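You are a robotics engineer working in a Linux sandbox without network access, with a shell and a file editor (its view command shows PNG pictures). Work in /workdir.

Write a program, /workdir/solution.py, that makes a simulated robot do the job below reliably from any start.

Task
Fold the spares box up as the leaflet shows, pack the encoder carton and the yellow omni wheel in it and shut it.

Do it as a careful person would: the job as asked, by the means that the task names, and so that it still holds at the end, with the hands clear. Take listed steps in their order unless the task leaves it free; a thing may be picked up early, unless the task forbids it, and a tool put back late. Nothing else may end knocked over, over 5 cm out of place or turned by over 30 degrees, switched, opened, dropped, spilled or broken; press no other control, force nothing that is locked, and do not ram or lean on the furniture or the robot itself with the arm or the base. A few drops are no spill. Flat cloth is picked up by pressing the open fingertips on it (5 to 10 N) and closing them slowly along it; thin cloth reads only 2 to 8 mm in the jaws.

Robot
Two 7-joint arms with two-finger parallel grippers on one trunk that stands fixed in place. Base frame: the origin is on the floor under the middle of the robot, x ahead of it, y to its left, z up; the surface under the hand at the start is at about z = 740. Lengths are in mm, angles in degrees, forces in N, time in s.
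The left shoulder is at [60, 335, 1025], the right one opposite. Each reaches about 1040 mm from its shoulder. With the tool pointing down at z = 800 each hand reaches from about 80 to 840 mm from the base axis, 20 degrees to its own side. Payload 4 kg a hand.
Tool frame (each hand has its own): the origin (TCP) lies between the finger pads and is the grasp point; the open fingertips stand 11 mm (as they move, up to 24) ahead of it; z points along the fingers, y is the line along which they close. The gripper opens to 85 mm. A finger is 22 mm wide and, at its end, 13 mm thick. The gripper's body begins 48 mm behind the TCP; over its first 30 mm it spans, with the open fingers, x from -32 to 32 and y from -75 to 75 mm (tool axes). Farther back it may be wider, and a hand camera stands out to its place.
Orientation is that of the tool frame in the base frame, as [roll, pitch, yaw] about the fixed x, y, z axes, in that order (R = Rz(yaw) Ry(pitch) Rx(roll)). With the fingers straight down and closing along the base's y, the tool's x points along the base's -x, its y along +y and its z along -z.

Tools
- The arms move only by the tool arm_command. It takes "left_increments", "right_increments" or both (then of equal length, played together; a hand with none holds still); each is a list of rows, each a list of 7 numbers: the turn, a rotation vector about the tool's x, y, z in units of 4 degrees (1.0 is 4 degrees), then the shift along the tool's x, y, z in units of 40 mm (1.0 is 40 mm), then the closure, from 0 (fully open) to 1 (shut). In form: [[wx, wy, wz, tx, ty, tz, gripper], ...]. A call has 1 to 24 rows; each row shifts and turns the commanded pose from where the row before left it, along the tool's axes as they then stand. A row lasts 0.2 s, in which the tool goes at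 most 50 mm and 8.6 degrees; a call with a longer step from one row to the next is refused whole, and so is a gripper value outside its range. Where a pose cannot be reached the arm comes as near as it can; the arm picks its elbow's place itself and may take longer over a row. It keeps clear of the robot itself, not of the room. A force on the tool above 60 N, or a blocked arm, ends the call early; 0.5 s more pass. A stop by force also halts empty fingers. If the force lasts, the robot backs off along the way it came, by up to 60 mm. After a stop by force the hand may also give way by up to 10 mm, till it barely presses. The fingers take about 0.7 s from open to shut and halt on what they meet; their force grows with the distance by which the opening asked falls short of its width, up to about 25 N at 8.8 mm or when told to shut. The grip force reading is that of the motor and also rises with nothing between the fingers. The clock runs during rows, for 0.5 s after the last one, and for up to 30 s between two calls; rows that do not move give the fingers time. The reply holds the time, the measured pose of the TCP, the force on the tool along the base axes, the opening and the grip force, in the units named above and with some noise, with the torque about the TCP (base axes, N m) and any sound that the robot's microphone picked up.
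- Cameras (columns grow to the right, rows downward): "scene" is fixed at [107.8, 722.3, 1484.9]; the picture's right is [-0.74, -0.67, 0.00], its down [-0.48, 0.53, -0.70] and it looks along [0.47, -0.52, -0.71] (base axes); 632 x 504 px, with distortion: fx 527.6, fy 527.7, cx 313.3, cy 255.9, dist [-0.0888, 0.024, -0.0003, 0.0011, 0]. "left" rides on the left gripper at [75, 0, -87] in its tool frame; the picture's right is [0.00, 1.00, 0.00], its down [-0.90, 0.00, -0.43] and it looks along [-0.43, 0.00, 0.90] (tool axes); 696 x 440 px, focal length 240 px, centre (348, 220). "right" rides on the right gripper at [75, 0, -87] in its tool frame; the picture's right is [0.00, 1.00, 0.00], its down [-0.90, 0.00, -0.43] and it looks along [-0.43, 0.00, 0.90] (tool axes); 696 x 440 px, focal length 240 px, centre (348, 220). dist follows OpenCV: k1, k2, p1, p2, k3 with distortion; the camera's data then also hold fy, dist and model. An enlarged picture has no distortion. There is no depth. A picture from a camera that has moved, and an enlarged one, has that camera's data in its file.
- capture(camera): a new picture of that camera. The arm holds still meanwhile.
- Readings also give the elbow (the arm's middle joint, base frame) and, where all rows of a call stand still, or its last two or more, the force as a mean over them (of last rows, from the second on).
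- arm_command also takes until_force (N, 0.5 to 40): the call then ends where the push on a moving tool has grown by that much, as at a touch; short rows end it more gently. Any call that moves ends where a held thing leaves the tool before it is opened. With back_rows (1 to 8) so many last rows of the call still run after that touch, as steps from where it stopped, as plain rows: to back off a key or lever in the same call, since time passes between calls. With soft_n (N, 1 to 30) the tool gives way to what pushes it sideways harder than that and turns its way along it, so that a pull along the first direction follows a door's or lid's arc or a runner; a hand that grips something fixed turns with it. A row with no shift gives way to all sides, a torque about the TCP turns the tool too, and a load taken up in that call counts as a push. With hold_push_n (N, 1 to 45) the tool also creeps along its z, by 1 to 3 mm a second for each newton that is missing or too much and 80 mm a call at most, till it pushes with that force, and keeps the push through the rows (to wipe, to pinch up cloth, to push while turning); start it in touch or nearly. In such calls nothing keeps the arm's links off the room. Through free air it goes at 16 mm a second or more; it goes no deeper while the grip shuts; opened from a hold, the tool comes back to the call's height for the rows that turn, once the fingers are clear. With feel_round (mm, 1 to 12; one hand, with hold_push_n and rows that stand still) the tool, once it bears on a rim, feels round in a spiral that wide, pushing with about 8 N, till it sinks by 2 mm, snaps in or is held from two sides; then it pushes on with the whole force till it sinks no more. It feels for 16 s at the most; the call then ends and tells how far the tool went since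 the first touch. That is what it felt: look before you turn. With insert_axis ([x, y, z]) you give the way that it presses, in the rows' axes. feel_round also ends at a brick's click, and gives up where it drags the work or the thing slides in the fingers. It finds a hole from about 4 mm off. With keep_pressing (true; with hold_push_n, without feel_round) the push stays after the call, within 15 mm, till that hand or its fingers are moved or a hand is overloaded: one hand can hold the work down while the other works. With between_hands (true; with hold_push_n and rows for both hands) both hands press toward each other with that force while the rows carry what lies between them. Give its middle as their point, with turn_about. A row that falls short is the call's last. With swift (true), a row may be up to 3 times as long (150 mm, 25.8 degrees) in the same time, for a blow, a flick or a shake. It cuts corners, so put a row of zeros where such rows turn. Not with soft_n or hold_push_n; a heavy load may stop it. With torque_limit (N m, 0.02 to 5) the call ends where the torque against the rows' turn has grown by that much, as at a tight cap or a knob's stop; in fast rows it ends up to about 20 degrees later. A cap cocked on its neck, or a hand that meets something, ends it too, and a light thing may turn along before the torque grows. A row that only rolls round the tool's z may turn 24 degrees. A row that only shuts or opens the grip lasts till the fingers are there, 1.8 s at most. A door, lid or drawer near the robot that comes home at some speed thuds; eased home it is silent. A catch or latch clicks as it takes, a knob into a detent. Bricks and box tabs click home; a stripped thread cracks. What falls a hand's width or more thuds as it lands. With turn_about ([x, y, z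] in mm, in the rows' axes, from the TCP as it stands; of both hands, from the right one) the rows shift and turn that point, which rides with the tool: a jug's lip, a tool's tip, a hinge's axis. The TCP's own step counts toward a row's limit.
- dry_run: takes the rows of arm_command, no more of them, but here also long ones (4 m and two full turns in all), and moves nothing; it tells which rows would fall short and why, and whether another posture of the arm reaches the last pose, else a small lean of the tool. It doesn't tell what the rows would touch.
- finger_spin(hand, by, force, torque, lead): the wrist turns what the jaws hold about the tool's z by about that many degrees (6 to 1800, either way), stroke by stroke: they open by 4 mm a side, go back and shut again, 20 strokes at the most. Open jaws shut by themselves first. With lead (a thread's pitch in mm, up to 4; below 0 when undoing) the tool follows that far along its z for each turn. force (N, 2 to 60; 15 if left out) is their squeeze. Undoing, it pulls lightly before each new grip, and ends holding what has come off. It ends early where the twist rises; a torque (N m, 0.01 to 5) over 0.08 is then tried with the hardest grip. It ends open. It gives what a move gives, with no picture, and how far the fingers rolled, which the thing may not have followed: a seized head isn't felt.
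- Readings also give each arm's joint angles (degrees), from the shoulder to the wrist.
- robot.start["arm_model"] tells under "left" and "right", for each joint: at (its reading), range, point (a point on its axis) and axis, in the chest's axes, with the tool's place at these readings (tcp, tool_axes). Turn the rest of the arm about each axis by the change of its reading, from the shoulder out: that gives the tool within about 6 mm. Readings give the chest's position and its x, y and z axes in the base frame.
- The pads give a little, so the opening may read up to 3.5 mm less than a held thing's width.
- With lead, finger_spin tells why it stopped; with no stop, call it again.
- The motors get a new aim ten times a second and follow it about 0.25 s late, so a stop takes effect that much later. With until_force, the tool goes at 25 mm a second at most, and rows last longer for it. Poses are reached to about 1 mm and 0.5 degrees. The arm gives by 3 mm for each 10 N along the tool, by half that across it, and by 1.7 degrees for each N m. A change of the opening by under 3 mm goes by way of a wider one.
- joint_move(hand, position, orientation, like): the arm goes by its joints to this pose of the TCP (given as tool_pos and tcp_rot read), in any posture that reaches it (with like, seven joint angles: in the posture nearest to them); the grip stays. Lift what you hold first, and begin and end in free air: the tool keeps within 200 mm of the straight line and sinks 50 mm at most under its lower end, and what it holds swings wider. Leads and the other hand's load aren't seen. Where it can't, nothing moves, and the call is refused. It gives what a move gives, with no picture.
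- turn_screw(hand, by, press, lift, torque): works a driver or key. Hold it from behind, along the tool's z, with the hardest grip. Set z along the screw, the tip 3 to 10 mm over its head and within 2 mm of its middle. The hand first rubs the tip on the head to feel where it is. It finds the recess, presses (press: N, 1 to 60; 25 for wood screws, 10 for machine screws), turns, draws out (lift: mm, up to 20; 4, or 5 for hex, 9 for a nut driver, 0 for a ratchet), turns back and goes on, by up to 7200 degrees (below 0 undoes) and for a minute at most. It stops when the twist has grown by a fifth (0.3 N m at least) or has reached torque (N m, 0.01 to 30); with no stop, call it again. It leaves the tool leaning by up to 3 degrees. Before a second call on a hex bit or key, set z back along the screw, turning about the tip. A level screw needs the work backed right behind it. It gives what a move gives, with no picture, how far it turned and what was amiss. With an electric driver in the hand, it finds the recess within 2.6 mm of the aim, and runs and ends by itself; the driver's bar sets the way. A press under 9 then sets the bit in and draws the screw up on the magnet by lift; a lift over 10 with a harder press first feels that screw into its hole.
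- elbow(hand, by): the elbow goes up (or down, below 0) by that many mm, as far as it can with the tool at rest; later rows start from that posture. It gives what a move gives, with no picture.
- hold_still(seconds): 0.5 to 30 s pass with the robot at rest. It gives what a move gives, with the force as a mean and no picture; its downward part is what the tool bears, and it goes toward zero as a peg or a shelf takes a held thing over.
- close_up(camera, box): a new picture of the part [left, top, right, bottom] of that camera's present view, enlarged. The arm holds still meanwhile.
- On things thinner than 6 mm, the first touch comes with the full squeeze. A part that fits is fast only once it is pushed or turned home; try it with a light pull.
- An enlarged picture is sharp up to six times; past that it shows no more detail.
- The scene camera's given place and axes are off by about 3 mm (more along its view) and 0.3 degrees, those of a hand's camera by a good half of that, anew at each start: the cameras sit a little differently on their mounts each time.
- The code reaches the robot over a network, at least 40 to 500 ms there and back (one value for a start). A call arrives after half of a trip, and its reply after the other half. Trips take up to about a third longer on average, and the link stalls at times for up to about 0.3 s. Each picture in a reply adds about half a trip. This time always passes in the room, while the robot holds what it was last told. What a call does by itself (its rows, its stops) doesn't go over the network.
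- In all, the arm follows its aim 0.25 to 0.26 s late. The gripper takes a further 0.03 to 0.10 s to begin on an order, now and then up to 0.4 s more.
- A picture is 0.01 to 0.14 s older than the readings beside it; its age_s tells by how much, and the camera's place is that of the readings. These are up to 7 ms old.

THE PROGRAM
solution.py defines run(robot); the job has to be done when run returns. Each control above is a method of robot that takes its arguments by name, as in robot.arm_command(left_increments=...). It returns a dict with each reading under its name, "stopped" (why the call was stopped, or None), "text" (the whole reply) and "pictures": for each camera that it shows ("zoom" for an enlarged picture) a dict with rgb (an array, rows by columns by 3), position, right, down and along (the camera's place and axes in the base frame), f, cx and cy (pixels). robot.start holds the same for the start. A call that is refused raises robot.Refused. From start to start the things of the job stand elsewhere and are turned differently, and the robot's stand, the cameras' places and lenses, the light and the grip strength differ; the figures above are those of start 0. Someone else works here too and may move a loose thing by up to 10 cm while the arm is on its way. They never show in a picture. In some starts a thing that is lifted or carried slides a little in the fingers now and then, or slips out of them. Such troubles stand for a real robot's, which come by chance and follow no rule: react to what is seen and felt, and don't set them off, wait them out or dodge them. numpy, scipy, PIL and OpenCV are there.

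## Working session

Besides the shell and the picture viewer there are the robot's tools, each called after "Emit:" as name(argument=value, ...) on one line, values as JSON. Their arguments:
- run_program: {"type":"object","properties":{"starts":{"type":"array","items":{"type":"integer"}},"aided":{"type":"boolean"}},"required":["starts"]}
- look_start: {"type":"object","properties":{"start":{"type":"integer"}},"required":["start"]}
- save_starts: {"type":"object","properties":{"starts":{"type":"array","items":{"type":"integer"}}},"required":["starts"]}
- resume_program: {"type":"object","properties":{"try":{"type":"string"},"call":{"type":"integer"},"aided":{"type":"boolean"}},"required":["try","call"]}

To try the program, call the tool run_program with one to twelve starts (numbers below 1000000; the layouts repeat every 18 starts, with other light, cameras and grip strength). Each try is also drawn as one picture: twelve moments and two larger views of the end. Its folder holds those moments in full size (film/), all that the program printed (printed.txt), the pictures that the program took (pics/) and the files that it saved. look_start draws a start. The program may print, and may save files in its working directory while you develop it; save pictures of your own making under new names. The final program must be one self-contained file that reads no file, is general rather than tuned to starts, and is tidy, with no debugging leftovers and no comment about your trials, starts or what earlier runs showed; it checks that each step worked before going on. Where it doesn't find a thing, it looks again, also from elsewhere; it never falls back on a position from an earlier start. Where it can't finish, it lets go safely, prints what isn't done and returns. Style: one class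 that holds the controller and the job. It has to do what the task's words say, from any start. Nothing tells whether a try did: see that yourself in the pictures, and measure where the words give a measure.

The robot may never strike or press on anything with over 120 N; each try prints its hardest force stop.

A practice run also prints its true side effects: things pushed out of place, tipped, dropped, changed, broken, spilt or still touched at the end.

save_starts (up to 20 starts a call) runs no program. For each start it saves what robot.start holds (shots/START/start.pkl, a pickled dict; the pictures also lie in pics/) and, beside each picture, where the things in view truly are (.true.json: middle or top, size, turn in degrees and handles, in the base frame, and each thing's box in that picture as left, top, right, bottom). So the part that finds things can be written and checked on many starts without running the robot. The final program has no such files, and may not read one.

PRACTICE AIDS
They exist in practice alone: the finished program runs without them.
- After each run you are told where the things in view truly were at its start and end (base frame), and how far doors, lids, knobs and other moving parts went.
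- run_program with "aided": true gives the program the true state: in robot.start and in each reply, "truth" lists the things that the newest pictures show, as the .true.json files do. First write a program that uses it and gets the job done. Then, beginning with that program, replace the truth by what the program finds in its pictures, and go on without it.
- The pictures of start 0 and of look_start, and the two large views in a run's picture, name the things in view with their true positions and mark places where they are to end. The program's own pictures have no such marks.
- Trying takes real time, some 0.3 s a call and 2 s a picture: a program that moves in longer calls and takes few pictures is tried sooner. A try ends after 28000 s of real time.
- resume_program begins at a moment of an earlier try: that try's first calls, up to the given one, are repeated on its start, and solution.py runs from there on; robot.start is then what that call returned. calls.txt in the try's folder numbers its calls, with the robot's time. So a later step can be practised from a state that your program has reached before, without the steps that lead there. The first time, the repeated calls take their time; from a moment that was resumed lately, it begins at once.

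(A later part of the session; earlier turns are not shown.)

```bash
cd /workdir && sed -n 420,880p dev/main.py
```

```text
            mask = np.zeros(brown[cut].shape, np.uint8)
            cv2.fillConvexPoly(mask, np.rint((pixels - low) * 16).astype(np.int32), 1, cv2.LINE_8, 4)
            a, b, c = (normal / (normal @ corners[0] or 1e-6)).tolist()
            near = np.clip(a * xs[cut[1]] + (b * ys[cut[0], None] + c), 1 / depth.max(), 1 / depth.min())
            front = (mask > 0) & (near > nearness[cut])
            np.copyto(nearness[cut], near, 'unsafe', front)
            brown[cut][front] = is_brown
        return brown

    def comparer(self, view, coarse):
        """A function that gives the differences between a state's look and the view, `coarse` px apart."""
        height, width = view['brown'].shape
        origin, axes = self.box_frame()
        reach = 150 + 12 * coarse
        corners = np.array(list(product((-reach, reach), (-reach - 20, reach + 110), (0, 60)))) @ axes.T + origin
        pixels = self.project(view, corners)
        low = np.clip(pixels.min(0), 0, (width - 40, height - 40)).astype(int)
        high = np.clip(pixels.max(0), low + 40, (width, height)).astype(int)
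        size = tuple(np.rint((high - low) / coarse).astype(int))

        def shrunk(image):
            return cv2.resize(image, size, interpolation=cv2.INTER_AREA)

        cut = np.s_[low[1]:high[1], low[0]:high[0]]
        seen, usable = shrunk(view['brown'][cut]), shrunk(view['usable'][cut]) ** 2

        def differences(state):
            drawn = shrunk(self.render(view, state, (*low, *high), min(2, 3 / coarse)))
            return cv2.GaussianBlur((drawn - seen) * usable, (0, 0), 0.8).ravel()

        return differences

    def fit(self, views, doubts, levels=(6, 3, 3, 1.5, 1.5)):
        """Fits the parts of the state named in `doubts` (name: how far off it may be) to the views."""
        names, doubt = list(doubts), np.array(list(doubts.values()), float)
        before = np.array([self.state[name] for name in names])
        unit = np.array([PER_PIXEL[name] for name in names])
        for coarse in levels:
            now = np.array([self.state[name] for name in names])
            normal, pull = np.diag(1 / doubt ** 2), (before - now) / doubt ** 2
            for view in views:
                differences = self.comparer(view, coarse)
                slopes = np.array([(differences({**self.state, name: value + step})
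                                    - differences({**self.state, name: value - step})) / (2 * step)
                                   for name, value, step in zip(names, now, unit * coarse * 0.6)])
                normal += slopes @ slopes.T * coarse ** 2
                pull -= slopes @ differences(self.state) * coarse ** 2
            change = np.linalg.solve(normal, pull)
            self.state.update(zip(names, now + np.clip(change, -4 * unit * coarse, 4 * unit * coarse)))

    def choose(self, views, options, coarse=4):
        """Takes over the option (some values of the state) that looks most like the views."""
        comparers = [self.comparer(view, coarse) for view in views]
        self.state.update(min(options, key=lambda option: sum(
            np.abs(differences({**self.state, **option})).sum() for differences in comparers)))

    def mismatch(self, view):
        """How much brown is missing or too much at and around the box, as a share of what is expected."""
        drawn = self.render(view, self.state, (0, 0, *view['brown'].shape[::-1]), 1)
        near = cv2.dilate(drawn, np.ones((61, 61))) * view['usable']
        return ((abs(drawn - view['brown']) * near).sum() + 100) / ((drawn * near).sum() + 1)

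    def find_blank(self, views):
        """Finds the flat blank anywhere in the views."""
        brown = np.max([self.on_table(view, view['brown'] * view['usable']) for view in views], axis=0) > 0.5
        labels, count = ndimage.label(ndimage.binary_opening(brown, iterations=3))
        sizes = np.bincount(labels.ravel())[1:]
        if count == 0 or sizes.max() * CELL ** 2 < 30000:
            return False
        middle = CELLS[labels == 1 + sizes.argmax()].mean(0)
        self.state.update(x=middle[0], y=middle[1])
        self.choose(views, [dict(zip(POSE, (*middle - 35 * cs(heading), heading)))
                            for heading in range(0, 360, 10)], 16)
        self.fit(views, dict(x=100, y=100, heading=30), (16, 12, 8, 6, 3, 3))
        return min(self.mismatch(view) for view in views) < 0.15

    def find_good(self, view, name, z=0):
        """(x, y, azimuth of its length, width) of a thing that the view shows z over the table, or None."""
        length, width, low, high = GOODS[name]
        mask = view[name]
        gap = int(np.clip(2000 / (view['position'][2] - self.table - z), 2, 14))
        labels, count = ndimage.label(cv2.dilate(mask.astype(np.uint8), np.ones((gap, gap), np.uint8)))
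        found, most = None, 12
        for label in range(1, count + 1):
            pixels = np.argwhere(mask & (labels == label))[:, ::-1].astype(np.int32)
            if len(pixels) <= most:
                continue
            hull = cv2.convexHull(pixels)[:, 0]
            outlines = [self.back_project(view, hull, z + height).astype(np.float32) for height in (low, high)]
            area, common = cv2.intersectConvexConvex(*outlines)
            if 0.3 < area / (length * width) < 1.7:
                (x, y), sides, angle = cv2.minAreaRect(common)
                if max(sides) < 1.4 * length and lookup(self.on_top, (x, y)) > -30:
                    found, most = np.array([x, y, angle + 90 * (sides[0] < sides[1]), min(sides)]), len(pixels)
        return found

    def locate(self, views, name):
        """Notes a good's place from the view that shows it most squarely; tells whether any shows it."""
        finds = [(self.find_good(view, name), view['position'][:2]) for view in views]
        finds = [(np.linalg.norm(found[:2] - eye), tuple(found)) for found, eye in finds if found is not None]
        if finds:
            self.goods[name] = np.array(min(finds)[1])
        return bool(finds)

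    def bare_table(self, view):
        """The map cells that the view shows as bare table."""
        colour = cv2.GaussianBlur(view['colour'], (0, 0), 1.0)
        slope = np.hypot(*np.gradient(colour[..., 2]))
        plain = (slope < 0.016) & (np.abs(colour[..., :2]).max(2) < 0.06) & (colour[..., 2] > -0.9)
        labels = self.on_table(view, ndimage.label(ndimage.binary_opening(plain, iterations=2))[0]).astype(int)
        # the floor is as plain as the table, so only what lies beside the blank's middle counts
        blank = placed(BLANK_RIM, self.box_pose())
        beside = (CELLS[..., 0] < 560) & (abs(CELLS[..., 1]) < 420) | (clearance(footprint(blank)) < 70)
        votes = np.bincount(labels[beside & (CELLS[..., 0] > min(blank[:, 0].mean(), 450))])
        return (labels > 0) & np.isin(labels, np.flatnonzero(votes > 150))

    def map_table(self, views):
        """Maps the table top and what stands on it, apart from the blank and the two goods."""
        bare = np.any([self.bare_table(view) for view in views], axis=0)
        top = footprint(CELLS[bare])
        self.on_top = clearance(~top)
        for name in GOODS:
            if self.locate(views, name):
                bare |= np.linalg.norm(CELLS - self.goods[name][:2], axis=-1) < 48
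        bare |= clearance(footprint(placed(BLANK_RIM, self.box_pose()))) < 10
        overhang = (self.on_top < 12) & (CELLS[..., 0] < 400)
        self.room = clearance(ndimage.binary_opening(~bare & ~overhang, iterations=2))

    def survey(self):
        """Looks over the whole table with both hand cameras and returns the pictures."""
        self.move_both({hand: [self.raised(hand, 345)] for hand in SIDE})
        views = []
        for y in (400, 150):
            self.move_both({hand: [self.upright(450, k * y, 330, k * 90)] for hand, k in SIDE.items()})
            views += [self.shoot(hand) for hand in SIDE]
        return views

    def look(self, hand, u, v, panels=(), z=40, poses=()):
        """Takes the hand's camera over (u, v) and measures the box; `panels` may stand at any angle."""
        origin, axes = self.box_frame()
        azimuth = lean_and_azimuth(self.aim[hand][1], hand)[2]
        x, y = (origin + axes @ (u, v, 0))[:2] - CAMERA_OUT * cs(azimuth)
        self.move(hand, [self.raised(hand, self.clear_z), self.upright(x, y, self.clear_z + z, azimuth)])
        if np.linalg.norm(self.measured(hand)[0] - self.aim[hand][0]) > 2:
            self.take_aim(hand)
        view = self.shoot(hand)
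        self.measure(view, panels, poses)
        return view

    def measure(self, view, panels=(), poses=()):
        """Fits the box to a view, from its last place or else from anywhere near it."""
        self.bent += [name for name in (*panels, *(poses[0] if poses else ())) if name not in self.bent]
        before, fits = dict(self.state), []
        for lost in (False, True):
            if lost:
                x, y, heading = self.box_pose()
                shifts = range(-120, 121, 20)
                self.choose([view], [dict(x=x + dx, y=y + dy, heading=heading + turn)
                                     for dx, dy, turn in product(shifts, shifts, (-20, 0, 20))], 16)
                self.fit([view], dict(x=40, y=40, heading=20), (16, 12, 8))
            self.fit([view], dict(x=10, y=10, heading=4), (8, 5))
            self.choose([view], [{}, *poses])
            for name in 2 * list(panels):
                angles = range(-50 if name[0] == 'ear' else 0, 121, 10)
                self.choose([view], [{}] + [{name: angle} for angle in angles])
            self.fit([view], dict(x=10, y=10, heading=4) | dict.fromkeys(self.bent, 6), (4, 3, 1.5, 1.5))
            fits.append((self.mismatch(view), dict(self.state)))
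            if fits[-1][0] < 0.12:
                break
        mismatch, state = min(fits, key=lambda fit: fit[0])
        self.state = state if mismatch < 0.25 else before
        if mismatch >= 0.25:
            raise Trouble('the box is not to be seen')

    def calibrate(self):
        """Learns how the cameras sit on the hands, from the flat blank seen from several sides."""
        views = []
        for turned in (0, 1):
            self.move_both({hand: [self.raised(hand, 190), self.pose(
                (CAMERA_OUT * (turned - 1), 40 + self.outward(hand) * 125, 180),
                turned * 90 * self.outward(hand), width=OPEN)] for hand in SIDE})
            views += [self.shoot(hand) for hand in SIDE]
        self.fit(views, dict(x=20, y=20, heading=5), (8, 4))
        self.fit(views, dict(x=20, y=20, heading=5) | MOUNT, (3, 1.5, 1.5))

    # ------------------------------------------------ making room for the work

    @staticmethod
    def reach(hand, points):
        """How far inside its reach the hand is, upright over points [..., (x, y)] of the table."""
        distance = np.linalg.norm(points - SHOULDER[hand], axis=-1)
        return np.minimum(distance - 240, 728 - distance)

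    def goods_gaps(self, points):
        """For each good, the gap between it and the nearest of the points [..., n, (x, y)]."""
        return np.array([np.linalg.norm(points - good[:2], axis=-1).min(-1) - 38 for good in self.goods.values()])

    def spot_cost(self, poses):
        """How ill places of the blank suit the folding, which needs a hand at each of its ends."""
        area = placed(WORK_AREA, poses)
        tight = np.maximum(12 - lookup(self.room, area).min(-1), 0) + np.maximum(-lookup(self.on_top, area).min(-1), 0)
        return (((poses[..., 0] - 470) / 25) ** 2 + (poses[..., 1] / 45) ** 2
                + (wrap(poses[..., 2] - 90, 180) / 5) ** 2 + tight + 3 * (self.goods_gaps(area) < 10).sum(0))

    def route(self, goal):
        """The best way for the blank to a goal, by one pose between, as (cost, poses)."""
        start = self.box_pose()
        goal = np.array([*goal[:2], start[2] + wrap(goal[2] - start[2])])
        shifts = range(-150, 151, 30)
        vias = np.array([(*(start + goal)[:2] / 2 + (dx, dy), start[2] + share * (goal[2] - start[2]))
                         for dx, dy, share in product(shifts, shifts, (0, 0.25, 0.5, 0.75, 1))])[:, None]
        t = np.linspace(0, 1, 13)[:, None]
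        ways = np.concatenate([start + t * (vias - start), vias + t[1:] * (goal - vias)], axis=1)
        rims = placed(BLANK_RIM, ways)
        sweep = np.linalg.norm(np.diff(rims, axis=1), axis=-1).max(-1)
        tight = (np.maximum(30 - lookup(self.room, rims).min(-1), 0)
                 + np.maximum(90 - lookup(self.on_top, ways[..., :2]), 0))
        cost = (sweep * (1 + (tight[:, 1:] / 12) ** 2)).sum(1) / 120 + 3 * (self.goods_gaps(rims).min(-1) < 15).sum(0)
        return cost.min(), ways[cost.argmin()]

    def plan(self):
        """The way of the blank to a good place for folding; only its present pose if it lies well."""
        options = []
        for heading in (90, -90):
            goals = np.array(list(product(range(410, 541, 10), range(-160, 161, 10),
                                          range(heading - 10, heading + 11, 5))), float)
            costs = self.spot_cost(goals)
            cost, way = self.route(goals[costs.argmin()])
            options.append((cost + costs.min(), way))
        options.append((self.spot_cost(self.box_pose()) - 1, self.box_pose()[None]))
        return min(options, key=lambda option: option[0])[1]

    def clear_way(self, way, arrived):
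        """Sets a good aside if blank or fingers would meet it; tells whether it moved one.

        Once the blank has arrived, both goods go to its front, to be carried low and not over the raised lid.
        """
        swept = np.any([footprint(points) for points in (*placed(BLANK_RIM, way), placed(WORK_RIM, way[-1]))], axis=0)
        gap, behind = clearance(swept), (CELLS - way[-1, :2]) @ cs(way[-1, 2])
        for name, good in self.goods.items():
            if lookup(gap, good[:2]) > 42 and not (arrived and lookup(behind, good[:2]) > 0):
                continue
            others = [np.linalg.norm(CELLS - other[:2], axis=-1) - 40 for other in self.goods.values()
                      if other is not good]
            hand = 'left' if good[1] > way[-1, 1] else 'right'
            space = np.min([gap - 10, self.room, self.on_top - 15, CELLS[..., 0] - 230, *others], axis=0)
            cost = (np.linalg.norm(CELLS - good[:2], axis=-1) + 20 * np.maximum(75 - space, 0)
                    + 100 * np.maximum(15 - self.reach(hand, CELLS), 0) + 20 * arrived * np.maximum(behind + 110, 0))
            self.set_aside(name, hand, CELLS[np.unravel_index(cost.argmin(), cost.shape)])
            return True
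        return False

    def drag(self, way):
        """Slides the blank along the first stretch of a way, with open fingers on one of its sides."""
        way = way[:max(2, np.argmin([*(abs(way[:, 2] - way[0, 2]) <= 32), False]))]
        options = []
        for hand, su, camera in product(SIDE, (1, -1), (90, -90)):
            spots = placed([(105 * su, 0)], way)[:, 0]
            azimuths = way[:, 2] + camera * su + 0.15 * (way[:, 2] - way[0, 2])
            azimuths += wrap(azimuths[0] + 20 * SIDE[hand]) - 20 * SIDE[hand] - azimuths[0]
            merit = min(self.reach(hand, spots).min(), 3 * (lookup(self.on_top, spots).min() - 45),
                        5 * (145 - abs(azimuths + 20 * SIDE[hand]).max()), 150)
            options.append((merit - 100 * (camera < 0) + 0.1 * SIDE[hand] * spots[:, 1].mean(), hand, spots, azimuths))
        _, hand, spots, azimuths = max(options, key=lambda option: option[0])
        self.stand_aside(self.other(hand))
        before = self.box_pose()
        self.move(hand, [self.raised(hand, 150), self.upright(*spots[0], 140, azimuths[0])])
        self.find_flat(hand)
        if moved(before, self.box_pose()) > 15:
            return
        self.press(hand, lambda z: self.upright(*spots[0], z, azimuths[0]), CARD, 12)
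        z = self.aim[hand][0][2] - self.table - tip_ahead(OPEN)
        self.move(hand, [self.upright(*spot, z, azimuth) for spot, azimuth in zip(spots, azimuths)] + [STAY], 20)
        self.state.update(zip(POSE, way[-1]))
        self.rise(hand, 190)
        self.find_flat(hand)

    def find_flat(self, hand):
        """Measures the flat blank from where the hand is, else from above the whole table."""
        view = self.shoot(hand)
        self.fit([view], dict(x=30, y=30, heading=10), (12, 8, 5, 3))
        if self.mismatch(view) > 0.15 and not self.find_blank(self.survey()):
            raise Trouble('the flat blank is not to be seen')

    def lay_out(self):
        """Finds everything and brings the blank to where both hands can work on it."""
        self.move_both({hand: [self.raised(hand, 345)] for hand in SIDE})
        for hand in sorted(SIDE, key=lambda hand: -abs(self.aim[hand][0][1])):
            position, axes, _ = self.upright(450, 400 * SIDE[hand], 330, 90 * SIDE[hand])
            self.call('joint_move', hand=hand, position=position.tolist(), like=[-9, 12, 0, 87, 0, 81, -81],
                      orientation=Rotation.from_matrix(axes).as_euler('xyz', degrees=True).tolist())
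            self.take_aim(hand)
        views = self.survey()
        if not self.find_blank(views):
            raise Trouble('the flat blank is not to be seen')
        self.map_table(views)
        for _ in range(18):
            way = self.plan()
            arrived = moved(way[0], way[-1]) < 8
            if self.clear_way(way, arrived):
                continue
            if arrived:
                break
            self.drag(way)
        if abs(wrap(self.state['heading'] - 90, 180)) > 20:
            raise Trouble('the blank does not follow the fingers')
        self.flip = 1 if cs(self.state['heading'])[1] > 0 else -1
        self.front_hand, self.lid_hand = ('right', 'left')[::self.flip]
        self.calibrate()

    # --------------------------------------------------------------- folding

    @staticmethod
    def other(hand):
        return 'left' if hand == 'right' else 'right'

    def outward(self, hand):
        """The sign of v on that hand's side."""
        return 1 if hand == self.lid_hand else -1

    def let_go(self, z=None):
        if self.held:
            self.rise(self.held[0], z)
        self.held = None

    def hold(self, hand, u, v, push=30, lean=28, narrow=False):
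        """Pins the box to the table at (u, v), the hand leaning away from the other one."""
        if self.held == (hand, u, v):
            return
        self.let_go()
        k, other = self.outward(hand), self.other(hand)
        if k * (v - self.in_box(self.aim[other][0][:2])[1]) < 70:
            self.move(other, [self.raised(other, self.clear_z),
                              self.pose((0, v - k * 120, self.clear_z + 20), -k * 90, width=OPEN)])
        self.held = (hand, u, v)
        fingers = dict(camera=0) if narrow else dict(camera=k * 90, width=44, x=11)
        self.press(hand, lambda z: self.pose((u, v, z + 4 * narrow), lean=(0, k * lean), **fingers), CARD, push)

    def hold_tray(self):
        """Pins the floor with shut fingers that reach in between the back ears."""
        self.hold(self.lid_hand, 0, 34, push=35, lean=42, narrow=True)

    def repeat(self, step, *arguments, tries=3):
        """Does a step till it tells that it worked; after trouble the hands draw back first."""
        why = 'it does not stay as it should'
        for attempt in range(tries):
            self.attempt = attempt
            try:
                if step(*arguments):
                    return
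            except Trouble as trouble:
                why = trouble
                self.draw_back()
                self.stand_aside(self.lid_hand)
                self.look(self.front_hand, 0, -60, z=60)
        raise Trouble(why)

    def draw_back(self):
        self.held = None
        for hand in SIDE:
            self.take_aim(hand)
            if self.aim[hand][0][2] < self.table + self.clear_z:
                with suppress(Trouble):
                    self.move(hand, [self.raised(hand, self.aim[hand][0][2] - self.table + 20)], 8)
                    self.rise(hand)

    def beside(self, hinge, azimuth, camera):
        """Gives poses with the outer finger's pad so far from a hinge toward `azimuth`, and so high."""
        def at(out, z, width=45, lean=12):
            return self.pose((*hinge + out * cs(azimuth), z), camera, lean * cs(azimuth), width, azimuth)
        return at

    def break_crease(self, hand, name, hinge, length, camera, lift, back, rest=12):
        """Lifts a flat panel by its edge once, so that it rests high enough for a finger to get under it."""
        azimuth = PANELS[name][2]
        at = self.beside(np.array(hinge), azimuth, camera)
        bite = [(length + out, -3.5) for out in (9, 7, 2, -3, -8, -13, -15, -15)]
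        self.move(hand, [at(length + 9, z, OPEN, 4.5) for z in (90, 6)])
        self.move(hand, [at(*point, OPEN, 4.5) for point in bite + lift] + [STAY] * 2)
        if self.force(hand)[:2] @ cs(azimuth) < 2:
            return False
        self.move(hand, [at(*point, OPEN, 4.5) for point in (*back, (length + 3, 15), (length + 10, 12))] + [STAY])
        self.state[name] = rest
        self.measure(self.shoot(hand))
        self.move(hand, [at(length + 8, 3)])
        return True

    def fold_panel(self, hand, name, hinge, length, camera, top, dwell):
        """Folds a panel about a hinge that lies on the table, as far as `top`, and lets it spring back."""
        azimuth = PANELS[name][2]
        at = self.beside(np.array(hinge), azimuth, camera)

        def on_arc(angle, width=30):
            out, z = (length - 9) * cs(angle) + (1.5 * cs(angle)[1] - 2.5 * (angle > 90), CARD / 2)
            return at(out, z, width)

        lift = [cs(angle) * (length - 15, length - 7.5) for angle in (2, 6, 11, 17, 24, 32, 40)]
        back = [length * cs(34) - (10, 0), length * cs(25) - (2, 0)]
        if self.state[name] > 7:
            self.move(hand, [at(length + 8, 90), at(length + 8, 3)])
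        elif not self.break_crease(hand, name, hinge, length, camera, lift, back):
            return
        self.move(hand, [at(length, 2), at(length - 6, 2)] + [on_arc(angle, 45) for angle in (6, 14, 24, 36)])
        self.move(hand, [on_arc(angle) for angle in np.linspace(50, top, (top - 36) // 14)] + [STAY] * dwell, 12)
        self.move(hand, [on_arc(angle) for angle in np.arange(top - 16, top / 2 - 25, -17)]
                  + [at(25 if top > 150 else 45, 70, 30)], 15)
        self.state[name] = 0.55 * top

    def fold_side(self, su):
        name = ('side', su)
        self.hold(self.lid_hand, -15 * su, 26)
        self.fold_panel(self.front_hand, name, (81.5 * su, -35), 47, -90, 156 + 6 * (self.state[name] > 45), 30)
        ears = [('ear', su, -1), ('ear', su, 1)]
        self.state.update(dict.fromkeys(ears, -20))
        self.look(self.front_hand, 0, -125, [name, *ears])
        return self.state[name] > 72

    @staticmethod
    def overhang(lean, against, height):
        """How far shut fingers that lean so reach beyond their tip against a direction, up to a height."""
        up = np.linspace(0, 46, 24)
        across, thick = np.where(up < 38, 11, 19.5), np.interp(up, (0, 7, 46), (6.5, 13, 37))
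        hull = np.concatenate([np.column_stack([i * across, k * thick, -up]) for i, k in product((1, -1), (1, -1))])
        hull = hull @ leaning(lean, 0).T
        return -(hull[hull[:, 2] < height, :2] @ against).min()

    def fold_ear(self, su, sv):
        name = ('ear', su, sv)
        hand = self.lid_hand if sv > 0 else self.front_hand
        self.hold(self.other(hand), 0, -100 if sv > 0 else 48, push=15)

        def on_arc(angle, off=0, z=None):
            along, outside = cs(angle)[::-1] * (-su, sv), cs(angle) * (su, sv)
            lean = (su * np.interp(angle, (0, 50, 120), (4, 8, -8)), sv * np.interp(angle, (0, 60), (12, 25)))
            low = np.interp(angle, (0, 40, 90, 150), (9, 11, 14, 11))
            gap = CARD / 2 + self.overhang(lean, outside, 46 - low) + off
            return self.pose((*(82 * su, 53.3 * sv) + 40 * along + gap * outside, z or low), 0, lean)

        top = 158 + 3 * self.attempt
        self.move(hand, [on_arc(0, 42, 85), on_arc(0, 42)])
        self.move(hand, [on_arc(angle) for angle in (*range(0, 91, 15), *np.linspace(105, top, 4))] + [STAY] * 8, 20)
        # the fingers rise on the way back, or their knuckles would catch the ear's edge and drag it along
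        back = ((130, 14), (110, 19), (95, 25), (82, 31), (72, 38), (70, 85))
        self.move(hand, [on_arc(angle, z=z) for angle, z in back], 25)
        self.state[name] = 80
        self.look(hand, 20 + 55 * su, 135 * sv, [name])
        return self.state[name] > (75 if sv < 0 else 55)

    def square_sides(self):
        """Pushes both sides upright, so that the front ears lie low enough for the front wall."""
        hand = self.front_hand
        self.hold_tray()
        for su in (1, -1):
            way = [(120, 80), (120, 28), (100, 28), (94, 28), (90, 28), (90, 28), (90, 28), (96, 28), (110, 30),
                   (110, 90)]
            self.move(hand, [self.pose((su * u, -15, z), -90, (8 * su, 0)) for u, z in way], 30)
            self.state['side', su] = 88
        self.look(hand, 0, -125)
        return min(self.state['side', 1], self.state['side', -1]) > 82

    @staticmethod
```

```bash
cd /workdir && sed -n 880,1345p dev/main.py
```

```text
    @staticmethod
    def inner_wall_point(front, roll, r):
        """(v, z) on the inner wall's outer face, r from its hinge; `roll` is its angle to the front wall."""
        along = 47 * cs(front) + 7 * cs(front + 0.62 * roll) + r * cs(front + roll) + 1.5 * cs(front + roll - 90)
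        return (-56.5, CARD / 2) + along * (-1, 1)

    def look_at_front(self):
        """The curled wall hides much of the outline, so a small shift of the box in this view is not believed."""
        before = self.box_pose()
        self.look(self.front_hand, 70, -30, poses=[dict(front=front, top=0.6 * roll, inner=0.4 * roll)
                                                   for front in range(0, 91, 15) for roll in range(0, 181, 30)])
        if moved(before, self.box_pose()) < 12:
            self.state.update(zip(POSE, before))

    def fork(self, v, z, width=44, lean=0):
        """The front hand with the tip of its outer finger at (v, z), the other finger toward the box."""
        return self.pose((0, v, z), 0, (0, -lean), width, -90)

    def crease_front(self):
        """Curls the inner wall up, grips it and raises the front wall by it; both spring half way back."""
        hand, point, fork = self.front_hand, self.inner_wall_point, self.fork
        self.hold_tray()
        # the edge rises so steeply that the front wall lifts too; then the crease next to that wall gives way first
        lift = [(85, 1.5), (85, 4.5), (86, 9), (86, 15), (85, 23), (82, 32), (77, 41), (73, 45), (69, 47)]
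        if self.state['top'] + self.state['inner'] > 10:
            self.move(hand, [fork(-168, z, lean=12) for z in (120, 3)])
        elif not self.break_crease(hand, 'top', (0, -56.5), 100, 0, lift, [(77, 43), (87, 36), (96, 25)], 20):
            self.look_at_front()
            return False
        under_edge = [(-158, 2), (-151, 3)] + [point(front, roll, 46) + (3.4, -15) for front, roll in
                                               ((1, 30), (2, 40), (3, 50), (3, 61), (3, 72))]
        self.move(hand, [fork(v, z, lean=12) for v, z in under_edge]
                  + [fork(*point(2, 82, 34), lean=8), fork(*point(2, 88, 12), 30), STAY], 10)
        self.move(hand, [fork(*point(2, 88, 12), width) for width in (20, 10, 0)] + [STAY] * 2)

        def gripping(front, lean, squash=0):
            """The inner wall leans that far toward the box; `squash` pushes it toward the front wall's hinge."""
            v, z = point(front, 90 + lean - front, 12) + (1.5 + squash, 0)
            return fork(v, z, 0, -lean)

        self.move(hand, [gripping(5, lean, lean / 4) for lean in range(5, 31, 5)] + [STAY] * 3)
        self.move(hand, [gripping(5, 30, 3)] + [gripping(front, 30) for front in range(12, 69, 8)] + [STAY] * 2, 10)
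        self.move(hand, [(None, None, 12), (None, None, 24)] + [fork(*point(front, 60, 12), 30, 10 - 0.6 * front)
                                                                for front in (56, 42, 28)] + [fork(-112, 110, 30)], 20)
        self.look_at_front()
        return self.state['front'] > 18

    def close_front(self):
        """One finger backs the front wall while the other rolls the inner wall down against it."""
        hand, fork = self.front_hand, self.fork
        self.move(hand, [fork(-150, 110, 38, 30), fork(-150, 39, 38, 45), fork(-115, 39, 38, 45)])
        self.move(hand, [fork(-61, 39, 38, 45), STAY], 10)
        self.move(hand, [fork(-61, 39, 38, lean) for lean in range(40, -1, -5)] + [STAY] * 2)
        self.move(hand, [fork(-61, 21, 38)] + [STAY] * 2, 5)
        self.move(hand, [fork(-60, 5, 35)] + [STAY] * 2, 5)
        for _ in range(3):
            # the fingers rise as they close, or their friction would wedge the tabs on the floor
            self.move(hand, [fork(-59.5, z, width) for z, width in ((4.5, 32), (6, 28), (8, 24), (11, 20), (14, 14))]
                      + [STAY] * 3)
            closed = self.readings[hand + '_width'] < 23
            if closed:
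                break
            self.move(hand, [fork(-59.5, z, 35) for z in (14, 14, 4.5)])
        if closed:
            # where the grip alone is too weak for the last bit, the arm pulls too
            for pull in (0, 5, 10, 15, 19):
                self.move(hand, [fork(-56.5 - pull, 15, 0), STAY, STAY])
                if self.readings[hand + '_width'] < 10.5:
                    break
            self.move(hand, [fork(-58, 15, 5), STAY])
            self.move(hand, [STAY] * 8, hold_push_n=40)
            self.take_aim(hand)
        self.move(hand, [(None, None, 30 if closed else 50), STAY, STAY, self.raised(hand, 125)[:2] + (None,)], 30)
        self.take_aim(hand)
        return closed

    def lock_front(self):
        """Closes the double wall and presses on it till both tabs click into their slots."""
        hand = self.front_hand
        self.hold_tray()
        if self.clicks < 2 and self.close_front() and self.clicks < 2:
            self.move(hand, [self.pose((0, -51, z), 0) for z in (80, 80, 56)])
            for z in range(50, 31, -3):
                if self.clicks < 2:
                    self.move(hand, [self.pose((0, -51, z), 0), STAY, STAY])
        if self.clicks < 2:
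            self.look_at_front()
            return False
        self.state.update(LOCKED)
        self.bent = [name for name in self.bent if name not in LOCKED]
        self.look(hand, 70, -30)
        return True

    def fold_wing(self, su):
        name = ('wing', su)
        self.hold(self.front_hand, -15 * su, 111)
        top, dwell = 166 + 3 * self.attempt, 16 - 6 * su + 10 * self.attempt
        self.fold_panel(self.lid_hand, name, (77 * su, 172), 39, 90, top, dwell)
        self.look(self.lid_hand, 0, 265, [name])
        return self.state[name] > 89

    def fold_flap(self):
        """The flap is creased only so far that it stays springy: that is what keeps the lid shut."""
        self.hold(self.front_hand, 0, 115, lean=35)
        self.fold_panel(self.lid_hand, 'flap', (0, 206.5), 38.5, 0, 98 + 6 * self.attempt, 0)
        self.look(self.lid_hand, 60, 290, ['flap'])
        return self.state['flap'] > 38

    @staticmethod
    def lid_point(back, lid, r, flap=None):
        """(v, z) on the outer face of the lid, or of its flap, r from that panel's hinge."""
        point, angle = (56.5, CARD / 2) + 47 * cs(back), back + lid
        if flap is not None:
            point, angle = point + 103 * cs(angle), angle + flap
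        return point + r * cs(angle) + CARD / 2 * cs(angle - 90)

    def behind_lid(self, v, z):
        return self.pose((0, v, z), 90, (0, 32), x=-11)

    def round_back(self, r, angle):
        return self.behind_lid(*(56.5, CARD / 2) + r * cs(angle))

    def raise_back(self):
        hand = self.lid_hand
        self.hold(self.front_hand, 0, 22, push=15, lean=35)

        def under_flap(angle, flap):
            return self.behind_lid(*self.lid_point(angle, 0.87 * angle, 20, flap))

        self.move(hand, [self.behind_lid(255, self.clear_z), self.behind_lid(255, 60), self.behind_lid(245, 17)])
        self.move(hand, [under_flap(angle, 58) for angle in (0, 4, 10, 17, 24, 32)] + [STAY] * 4, 20)
        self.move(hand, [under_flap(angle, 52) for angle in (22, 12, 4)]
                  + [self.behind_lid(240, 45), self.round_back(165, 6)], 25)
        self.move(hand, [self.round_back(145, 7), self.round_back(138, 12)]
                  + [self.round_back(134, angle) for angle in (20, 30, 40, 50, 60, 70, 80, 87)] + [STAY] * 4, 20)
        self.move(hand, [self.round_back(135, angle) for angle in (75, 62, 50, 33)]
                  + [self.round_back(175, 30), self.behind_lid(220, 160)], 25)
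        self.clear_z = 175
        self.state.update(back=36, lid=1)
        self.let_go()
        self.look(self.front_hand, 0, -40, ['back', 'lid'], z=0)
        return self.state['back'] + self.state['lid'] > 25

    # --------------------------------------------------------------- packing

    def search(self, name, hand):
        """Looks for a good from above its last place, then over the whole table."""
        self.rise(hand, 260)
        views = [self.shoot(hand)] if name in self.goods else []
        if not views or self.find_good(views[0], name) is None:
            views = self.survey()
            self.move_both({hand: [self.upright(450, k * 400, 330, k * 90)] for hand, k in SIDE.items()})
        if not self.locate(views, name):
            raise Trouble(f'the {name} is not to be seen')

    def grip_azimuth(self, name, hand):
        good = self.goods[name]
        if name == CARTON:
            return SIDE[hand] * 40 + wrap(good[2] - SIDE[hand] * 40, 180)
        azimuths = SIDE[hand] * np.arange(-45, 121, 15)
        fingers = good[:2] + np.array([-55, 55])[:, None, None] * cs(azimuths + 90).T
        space = np.minimum(lookup(self.room, fingers).min(0), 35)
        return azimuths[(space - abs(azimuths - SIDE[hand] * 90) / 10).argmax()]

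    def pick(self, name, hand, inside=False):
        """Grips a good, lifts it a little and returns the azimuth; inside the tray it only shows from above."""
        self.rise(hand)
        for _ in range(8):
            if inside:
                self.look_inside(hand, name)
            x, y = self.goods[name][:2]
            azimuth = self.grip_azimuth(name, hand)
            self.move(hand, [self.upright(x, y, z, azimuth) for z in (self.clear_z - 20, 55)])
            found = self.goods[name] if inside else self.find_good(self.shoot(hand), name)
            if found is None:
                self.search(name, hand)
                continue
            self.goods[name] = found
            if np.linalg.norm(found[:2] - (x, y)) > 15:
                continue
            if name == CARTON:
                azimuth += wrap(found[2] - azimuth, 180)
            size = GOODS[name][1]
            position, axes, _ = self.upright(*found[:2], 4, azimuth, size)
            way = [(None, axes, min(size + (12 if inside else 30), OPEN)), (position + (0, 0, 35), None, None),
                   (position, None, None)]
            if not self.move(hand, way, until_force=6)['stopped']:
                self.move(hand, [(position, axes, 0)] + [STAY] * 4)
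                self.carrying = True
                try:
                    self.move(hand, [(position + (0, 0, 15), axes, 0), STAY], 10)
                    if 12 < self.readings[hand + '_width'] < size + 6:
                        return azimuth
                except Trouble:
                    pass
            self.release(hand, OPEN)
        raise Trouble(f'the {name} cannot be picked up')

    def release(self, hand, width):
        self.carrying = False
        self.move(hand, [(None, None, width), STAY, STAY])
        self.move(hand, [self.raised(hand, self.aim[hand][0][2] - self.table + 25)], 15)
        self.rise(hand)

    def carry(self, name, hand, way, down):
        """Carries the gripped good along a way and sets it down; notes if it left the fingers before."""
        grip = self.readings[hand + '_width']
        self.dropped = True
        with suppress(Trouble):
            self.move(hand, way, 25)
            if self.readings[hand + '_width'] > 12:
                self.move(hand, [down], until_force=4)
                self.dropped = self.readings[hand + '_width'] < 12
        self.goods[name][:2] = self.aim[hand][0][:2]
        self.release(hand, min(grip + 6, OPEN))

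    def set_aside(self, name, hand, spot):
        self.stand_aside(self.other(hand))
        azimuth = self.pick(name, hand)
        x, y = self.goods[name][:2]
        line = np.linspace((x, y), spot, 20)
        z = 20 if lookup(self.room, line).min() > 45 and (self.goods_gaps(line) < 40).sum() == 1 else 65
        size = GOODS[name][1]
        # the wrist cannot keep every azimuth on the far side of the table
        turned = np.clip(azimuth, -75, 75) if SIDE[hand] * spot[1] < 100 else azimuth
        way = [self.upright(*place, size)[:2] + (0,) for place in
               ((x, y, z, azimuth), (*spot, z, turned), (*spot, 14, turned), (*spot, 4, turned))]
        self.carry(name, hand, way[:-1], way[-1])
        self.search(name, hand)

    def in_tray(self, name):
        u, v = self.in_box(self.goods[name][:2])
        return abs(u) < 62 and abs(v - 2) < 32

    def look_inside(self, hand, name):
        found = self.find_good(self.look(hand, 0, 40 * self.outward(hand), z=0), name, CARD)
        if found is None:
            self.search(name, hand)
        else:
            self.goods[name] = found

    def lay_flat(self, hand, name):
        """Tips a good over that may have come to stand or lean at the front wall."""
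        u, v = self.in_box(self.goods[name][:2])
        if abs(u) < 85 and abs(v + 52) < 42:
            sweep = [(-52 + out * np.sign(v + 52), z) for out, z in ((-28, 130), (-28, 55), (50, 55), (50, 130))]
            self.move(hand, [self.pose((u, *at), 90 * self.outward(hand)) for at in sweep], 15)
            self.look_inside(hand, name)

    def pack(self, name, u, lean=0):
        """Sets a good down in the tray at (u, 2); a lean along u keeps the knuckles off the side wall."""
        if name not in self.goods:
            self.search(name, self.front_hand)
        inside = self.in_tray(name)
        hand = self.front_hand if inside else 'left' if self.goods[name][1] > self.state['y'] else 'right'
        self.stand_aside(self.other(hand))
        self.pick(name, hand, inside)
        v = self.in_box(self.goods[name][:2])[1]
        size, over = GOODS[name][1], 70 if v < 60 else 150
        stations = [(-125, over)] * int(v < -90) + [(2, over), (2, 58), (2, 6.5)]
        way = [self.pose((u, *at), 90 * self.outward(hand), (lean, 0), size)[:2] + (0,) for at in stations]
        self.carry(name, hand, [self.raised(hand, over + tip_ahead(size))] + way[:-1], way[-1])
        self.look_inside(hand, name)
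        if self.dropped:
            self.lay_flat(hand, name)
        return self.in_tray(name) and not self.dropped

    def carton_beyond(self, u):
        """Whether the carton was set down in the tray, along the sides and with its middle beyond u."""
        return (CARTON in self.goods and self.in_tray(CARTON) and not self.dropped
                and self.in_box(self.goods[CARTON][:2])[0] > u
                and abs(wrap(self.goods[CARTON][2] - self.state['heading'], 180)) < 30)

    def push_carton_aside(self):
        """Slides the carton to the far side, a finger behind it and one outside the wall, to leave room."""
        hand = min(SIDE, key=lambda hand: np.linalg.norm(self.in_box(self.aim[hand][0][:2])))
        v = np.clip(self.in_box(self.goods[CARTON][:2])[1], -12, 16)

        def astride(u, z, width=OPEN):
            return self.pose((u, v, z), 90 * self.outward(hand), width=width, pad=0)

        self.move(hand, [self.raised(hand, self.clear_z), astride(92, 160), astride(92, 30), astride(82.5, 30)])
        pushed = not self.move(hand, [astride(82.5, 13)], until_force=4)['stopped']
        if pushed:
            self.move(hand, [astride(83.5, 13, width) for width in (80, 75, 70, 65, 60, 56, 56, 56)])
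        width = 64 if pushed else OPEN
        self.move(hand, [astride(87, 15 if pushed else 30, width), STAY, astride(88, 70, width)], 20)
        self.look_inside(hand, CARTON)

    def place_carton(self):
        """Sets the carton down where a finger can get behind it, then slides it aside."""
        if not self.carton_beyond(18 + 8 * (self.attempt % 2)):
            self.pack(CARTON, 26, lean=-6)
        if self.carton_beyond(18):
            self.push_carton_aside()
        return self.carton_beyond(44)

    # -------------------------------------------------------------- shutting

    def in_front(self, v, z, lean=25):
        return self.pose((0, v, z), -90, (0, -lean), x=-11)

    def shifted(self, pose, v, z, wider=0):
        return pose[0] + self.box_frame()[1] @ (0, v, z), pose[1], min(pose[2] + wider, OPEN)

    def steadying(self):
        """The way of the front hand to the front wall, where it keeps the box from sliding."""
        return [self.in_front(-70, 46, 38), self.in_front(-58.5, 44, 38)]

    def lower_lid(self, most_force):
        """One hand lowers the lid while the other steadies the box and then tucks the flap in."""
        hand, helper, point, in_front = self.lid_hand, self.front_hand, self.lid_point, self.in_front

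        def on_flap(lid, flap):
            return in_front(*point(90, lid, 28, flap))

        def on_lid(lid, camera=90):
            return self.pose((0, *point(90, lid, 80) + 11 * abs(cs(lid + 32)[0]) * cs(lid) - (2, 0)), camera, (0, 32))

        def spreading(width, lean, r):
            return self.pose((0, *point(90, 58, r)), 0, (0, lean), width, -90)

        def spanning(lid, z=38):
            """One finger on the lid and the other behind the back wall."""
            span = (58.3, z) - point(90, lid, 72)
            return self.pose((0, 58.3, z), 0, (0, np.degrees(np.arctan2(-span[1], span[0]))), np.hypot(*span), 90)

        def together(way, helper_way):
            self.move_both({hand: way + [STAY] * 2, helper: helper_way + [STAY] * 2}, 20)
            if np.linalg.norm(self.force(hand)) > most_force:
                raise Trouble('the lid meets something')

        self.move_both({hand: [self.raised(hand, self.clear_z), self.behind_lid(220, 160)],
                        helper: [self.raised(helper, self.clear_z), in_front(-80, 120, 38)]})
        if self.state['lid'] < 20:
            under = np.clip(self.state['back'] + self.state['lid'] - 6, 8, 30)
            self.move_both({hand: [self.round_back(r, under) for r in (175, 135)], helper: self.steadying()}, 30)
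            together([self.round_back(135, angle) for angle in (42, 55, 65, 75, 85, 92)], [])
            together([on_lid(lid) for lid in (12, 25, 35, 45, 52, 58)], [])
            together([on_lid(58, camera=0)] + [spreading(width, 29, 76) for width in (10, 25, 40, 55, 70, OPEN)]
                     + [spreading(OPEN, 36, 72), spanning(58)], [])
        else:
            self.move_both({hand: [self.shifted(spanning(58), 120, z) for z in (100, 0)], helper: self.steadying()})
            together([spanning(58)], [])
        if self.state['lid'] < 72:
            together([], [in_front(-85, 50, 38), in_front(-92, 95, 30), in_front(-75, 112), in_front(-50, 112)])
            together([], [on_flap(58, 50), on_flap(58, 60), on_flap(59, 70)])
            together([spanning(lid) for lid in (59, 61, 62, 63)],
                     [on_flap(60, 81), on_flap(61, 92), on_flap(62, 105), on_flap(63, 120)])
            together([spanning(lid) for lid in (66, 70, 74)],
                     [in_front(-36, 62), in_front(-38, 58), in_front(-40, 56.5)])
            together([spanning(78, 36), spanning(85, 33)], [in_front(-48, 58), in_front(-65, 62)])
        together([spanning(85, 33), spanning(90, 31)] + [STAY] * 8, [])
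        self.move(hand, [self.shifted(self.aim[hand], v, z, 6) for v, z in ((4, 15), (30, 110))], 10)

    def ease_lid_back(self):
        """Lets the lid spring open again while the front hand keeps the box from being pushed away by it."""
        hand, helper = self.lid_hand, self.front_hand
        if self.pad_tip(helper, 0)[2] > 55:
            self.move(helper, [self.shifted(self.aim[helper], -45, 0), *self.steadying()], 15)
        self.move(hand, [self.shifted(self.aim[hand], 150, 15)], 15)

    def shut(self):
        """Shuts the lid, then feels how high its front edge stands and looks that no inside shows."""
        hand = self.front_hand
        try:
            self.lower_lid(10 + 8 * self.attempt)
        except Trouble:
            self.ease_lid_back()
        self.move(hand, [self.in_front(-100, 130)], 20)
        self.stand_aside(self.lid_hand)
        self.move(hand, [self.raised(hand, self.clear_z), self.pose((0, -60, 160), -90, width=OPEN)])
        view = self.shoot(hand)
        origin, axes = self.box_frame()
        opening = np.array(list(product(range(-65, 66, 5), range(-40, 46, 5), [50]))) @ axes.T + origin
        columns, rows = self.project(view, opening).astype(int).T
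        if np.mean(view['brown'][rows, columns]) > 0.2:
            self.measure(view, poses=[dict(back=back, lid=lid, flap=60)
                                      for back, lid in product(range(40, 91, 10), range(0, 61, 10))])
            return False
        self.move(hand, [self.pose((0, -30, z), -90) for z in (150, 125)])
        self.move(hand, [self.pose((0, -30, z), -90) for z in (65, 47)], 30, until_force=1.5)
        height = self.pad_tip(hand, 0)[2]
        self.rise(hand)
        self.state['lid'] = 90 - np.degrees(np.arctan((height - 50) / 86))
        return height < 55

    # --------------------------------------------------------------- the job

    def fold_sides(self):
        for su in (-1, 1):
            self.repeat(self.fold_side, su, tries=4)

    def fold_ears(self):
        for sv, su in product((-1, 1), (1, -1)):
            self.repeat(self.fold_ear, su, sv)

    def fold_front(self):
        self.repeat(self.square_sides)
        self.repeat(self.crease_front, tries=4)
        self.repeat(self.lock_front, tries=4)

    def fold_lid(self):
        for su in (1, -1):
            self.repeat(self.fold_wing, su, tries=4)
        self.repeat(self.fold_flap, tries=4)

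    def fold_back(self):
        self.repeat(self.raise_back)

    def pack_carton(self):
        self.repeat(self.place_carton, tries=6)

    def pack_wheel(self):
        self.repeat(self.pack, WHEEL, -21, tries=5)

    def shut_box(self):
        self.repeat(self.shut)

    def steps(self):
        return [('laying the blank out', self.lay_out), ('folding the sides up', self.fold_sides),
                ('folding the ears in', self.fold_ears), ('locking the front wall', self.fold_front),
                ('folding the wings and the flap', self.fold_lid), ('raising the back wall', self.fold_back),
                ('packing the carton', self.pack_carton), ('packing the wheel', self.pack_wheel),
                ('shutting the box', self.shut_box)]

    def finish(self):
        """Lets go of everything and takes both hands away."""
        self.carrying = False
        self.draw_back()
        for hand in (*SIDE, *SIDE):
            with suppress(Trouble, self.robot.Refused):
                self.stand_aside(hand)

    def run(self):
        steps = self.steps()
        try:
            while steps:
                steps[0][1]()
                steps.pop(0)
            print('The box is folded, packed and shut.')
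        except (Trouble, self.robot.Refused) as trouble:
            print(f'Stopped: {trouble}. Not done: {", ".join(name for name, _ in steps)}.')
        self.finish()


def run(robot):
    BoxPacker(robot).run()
```

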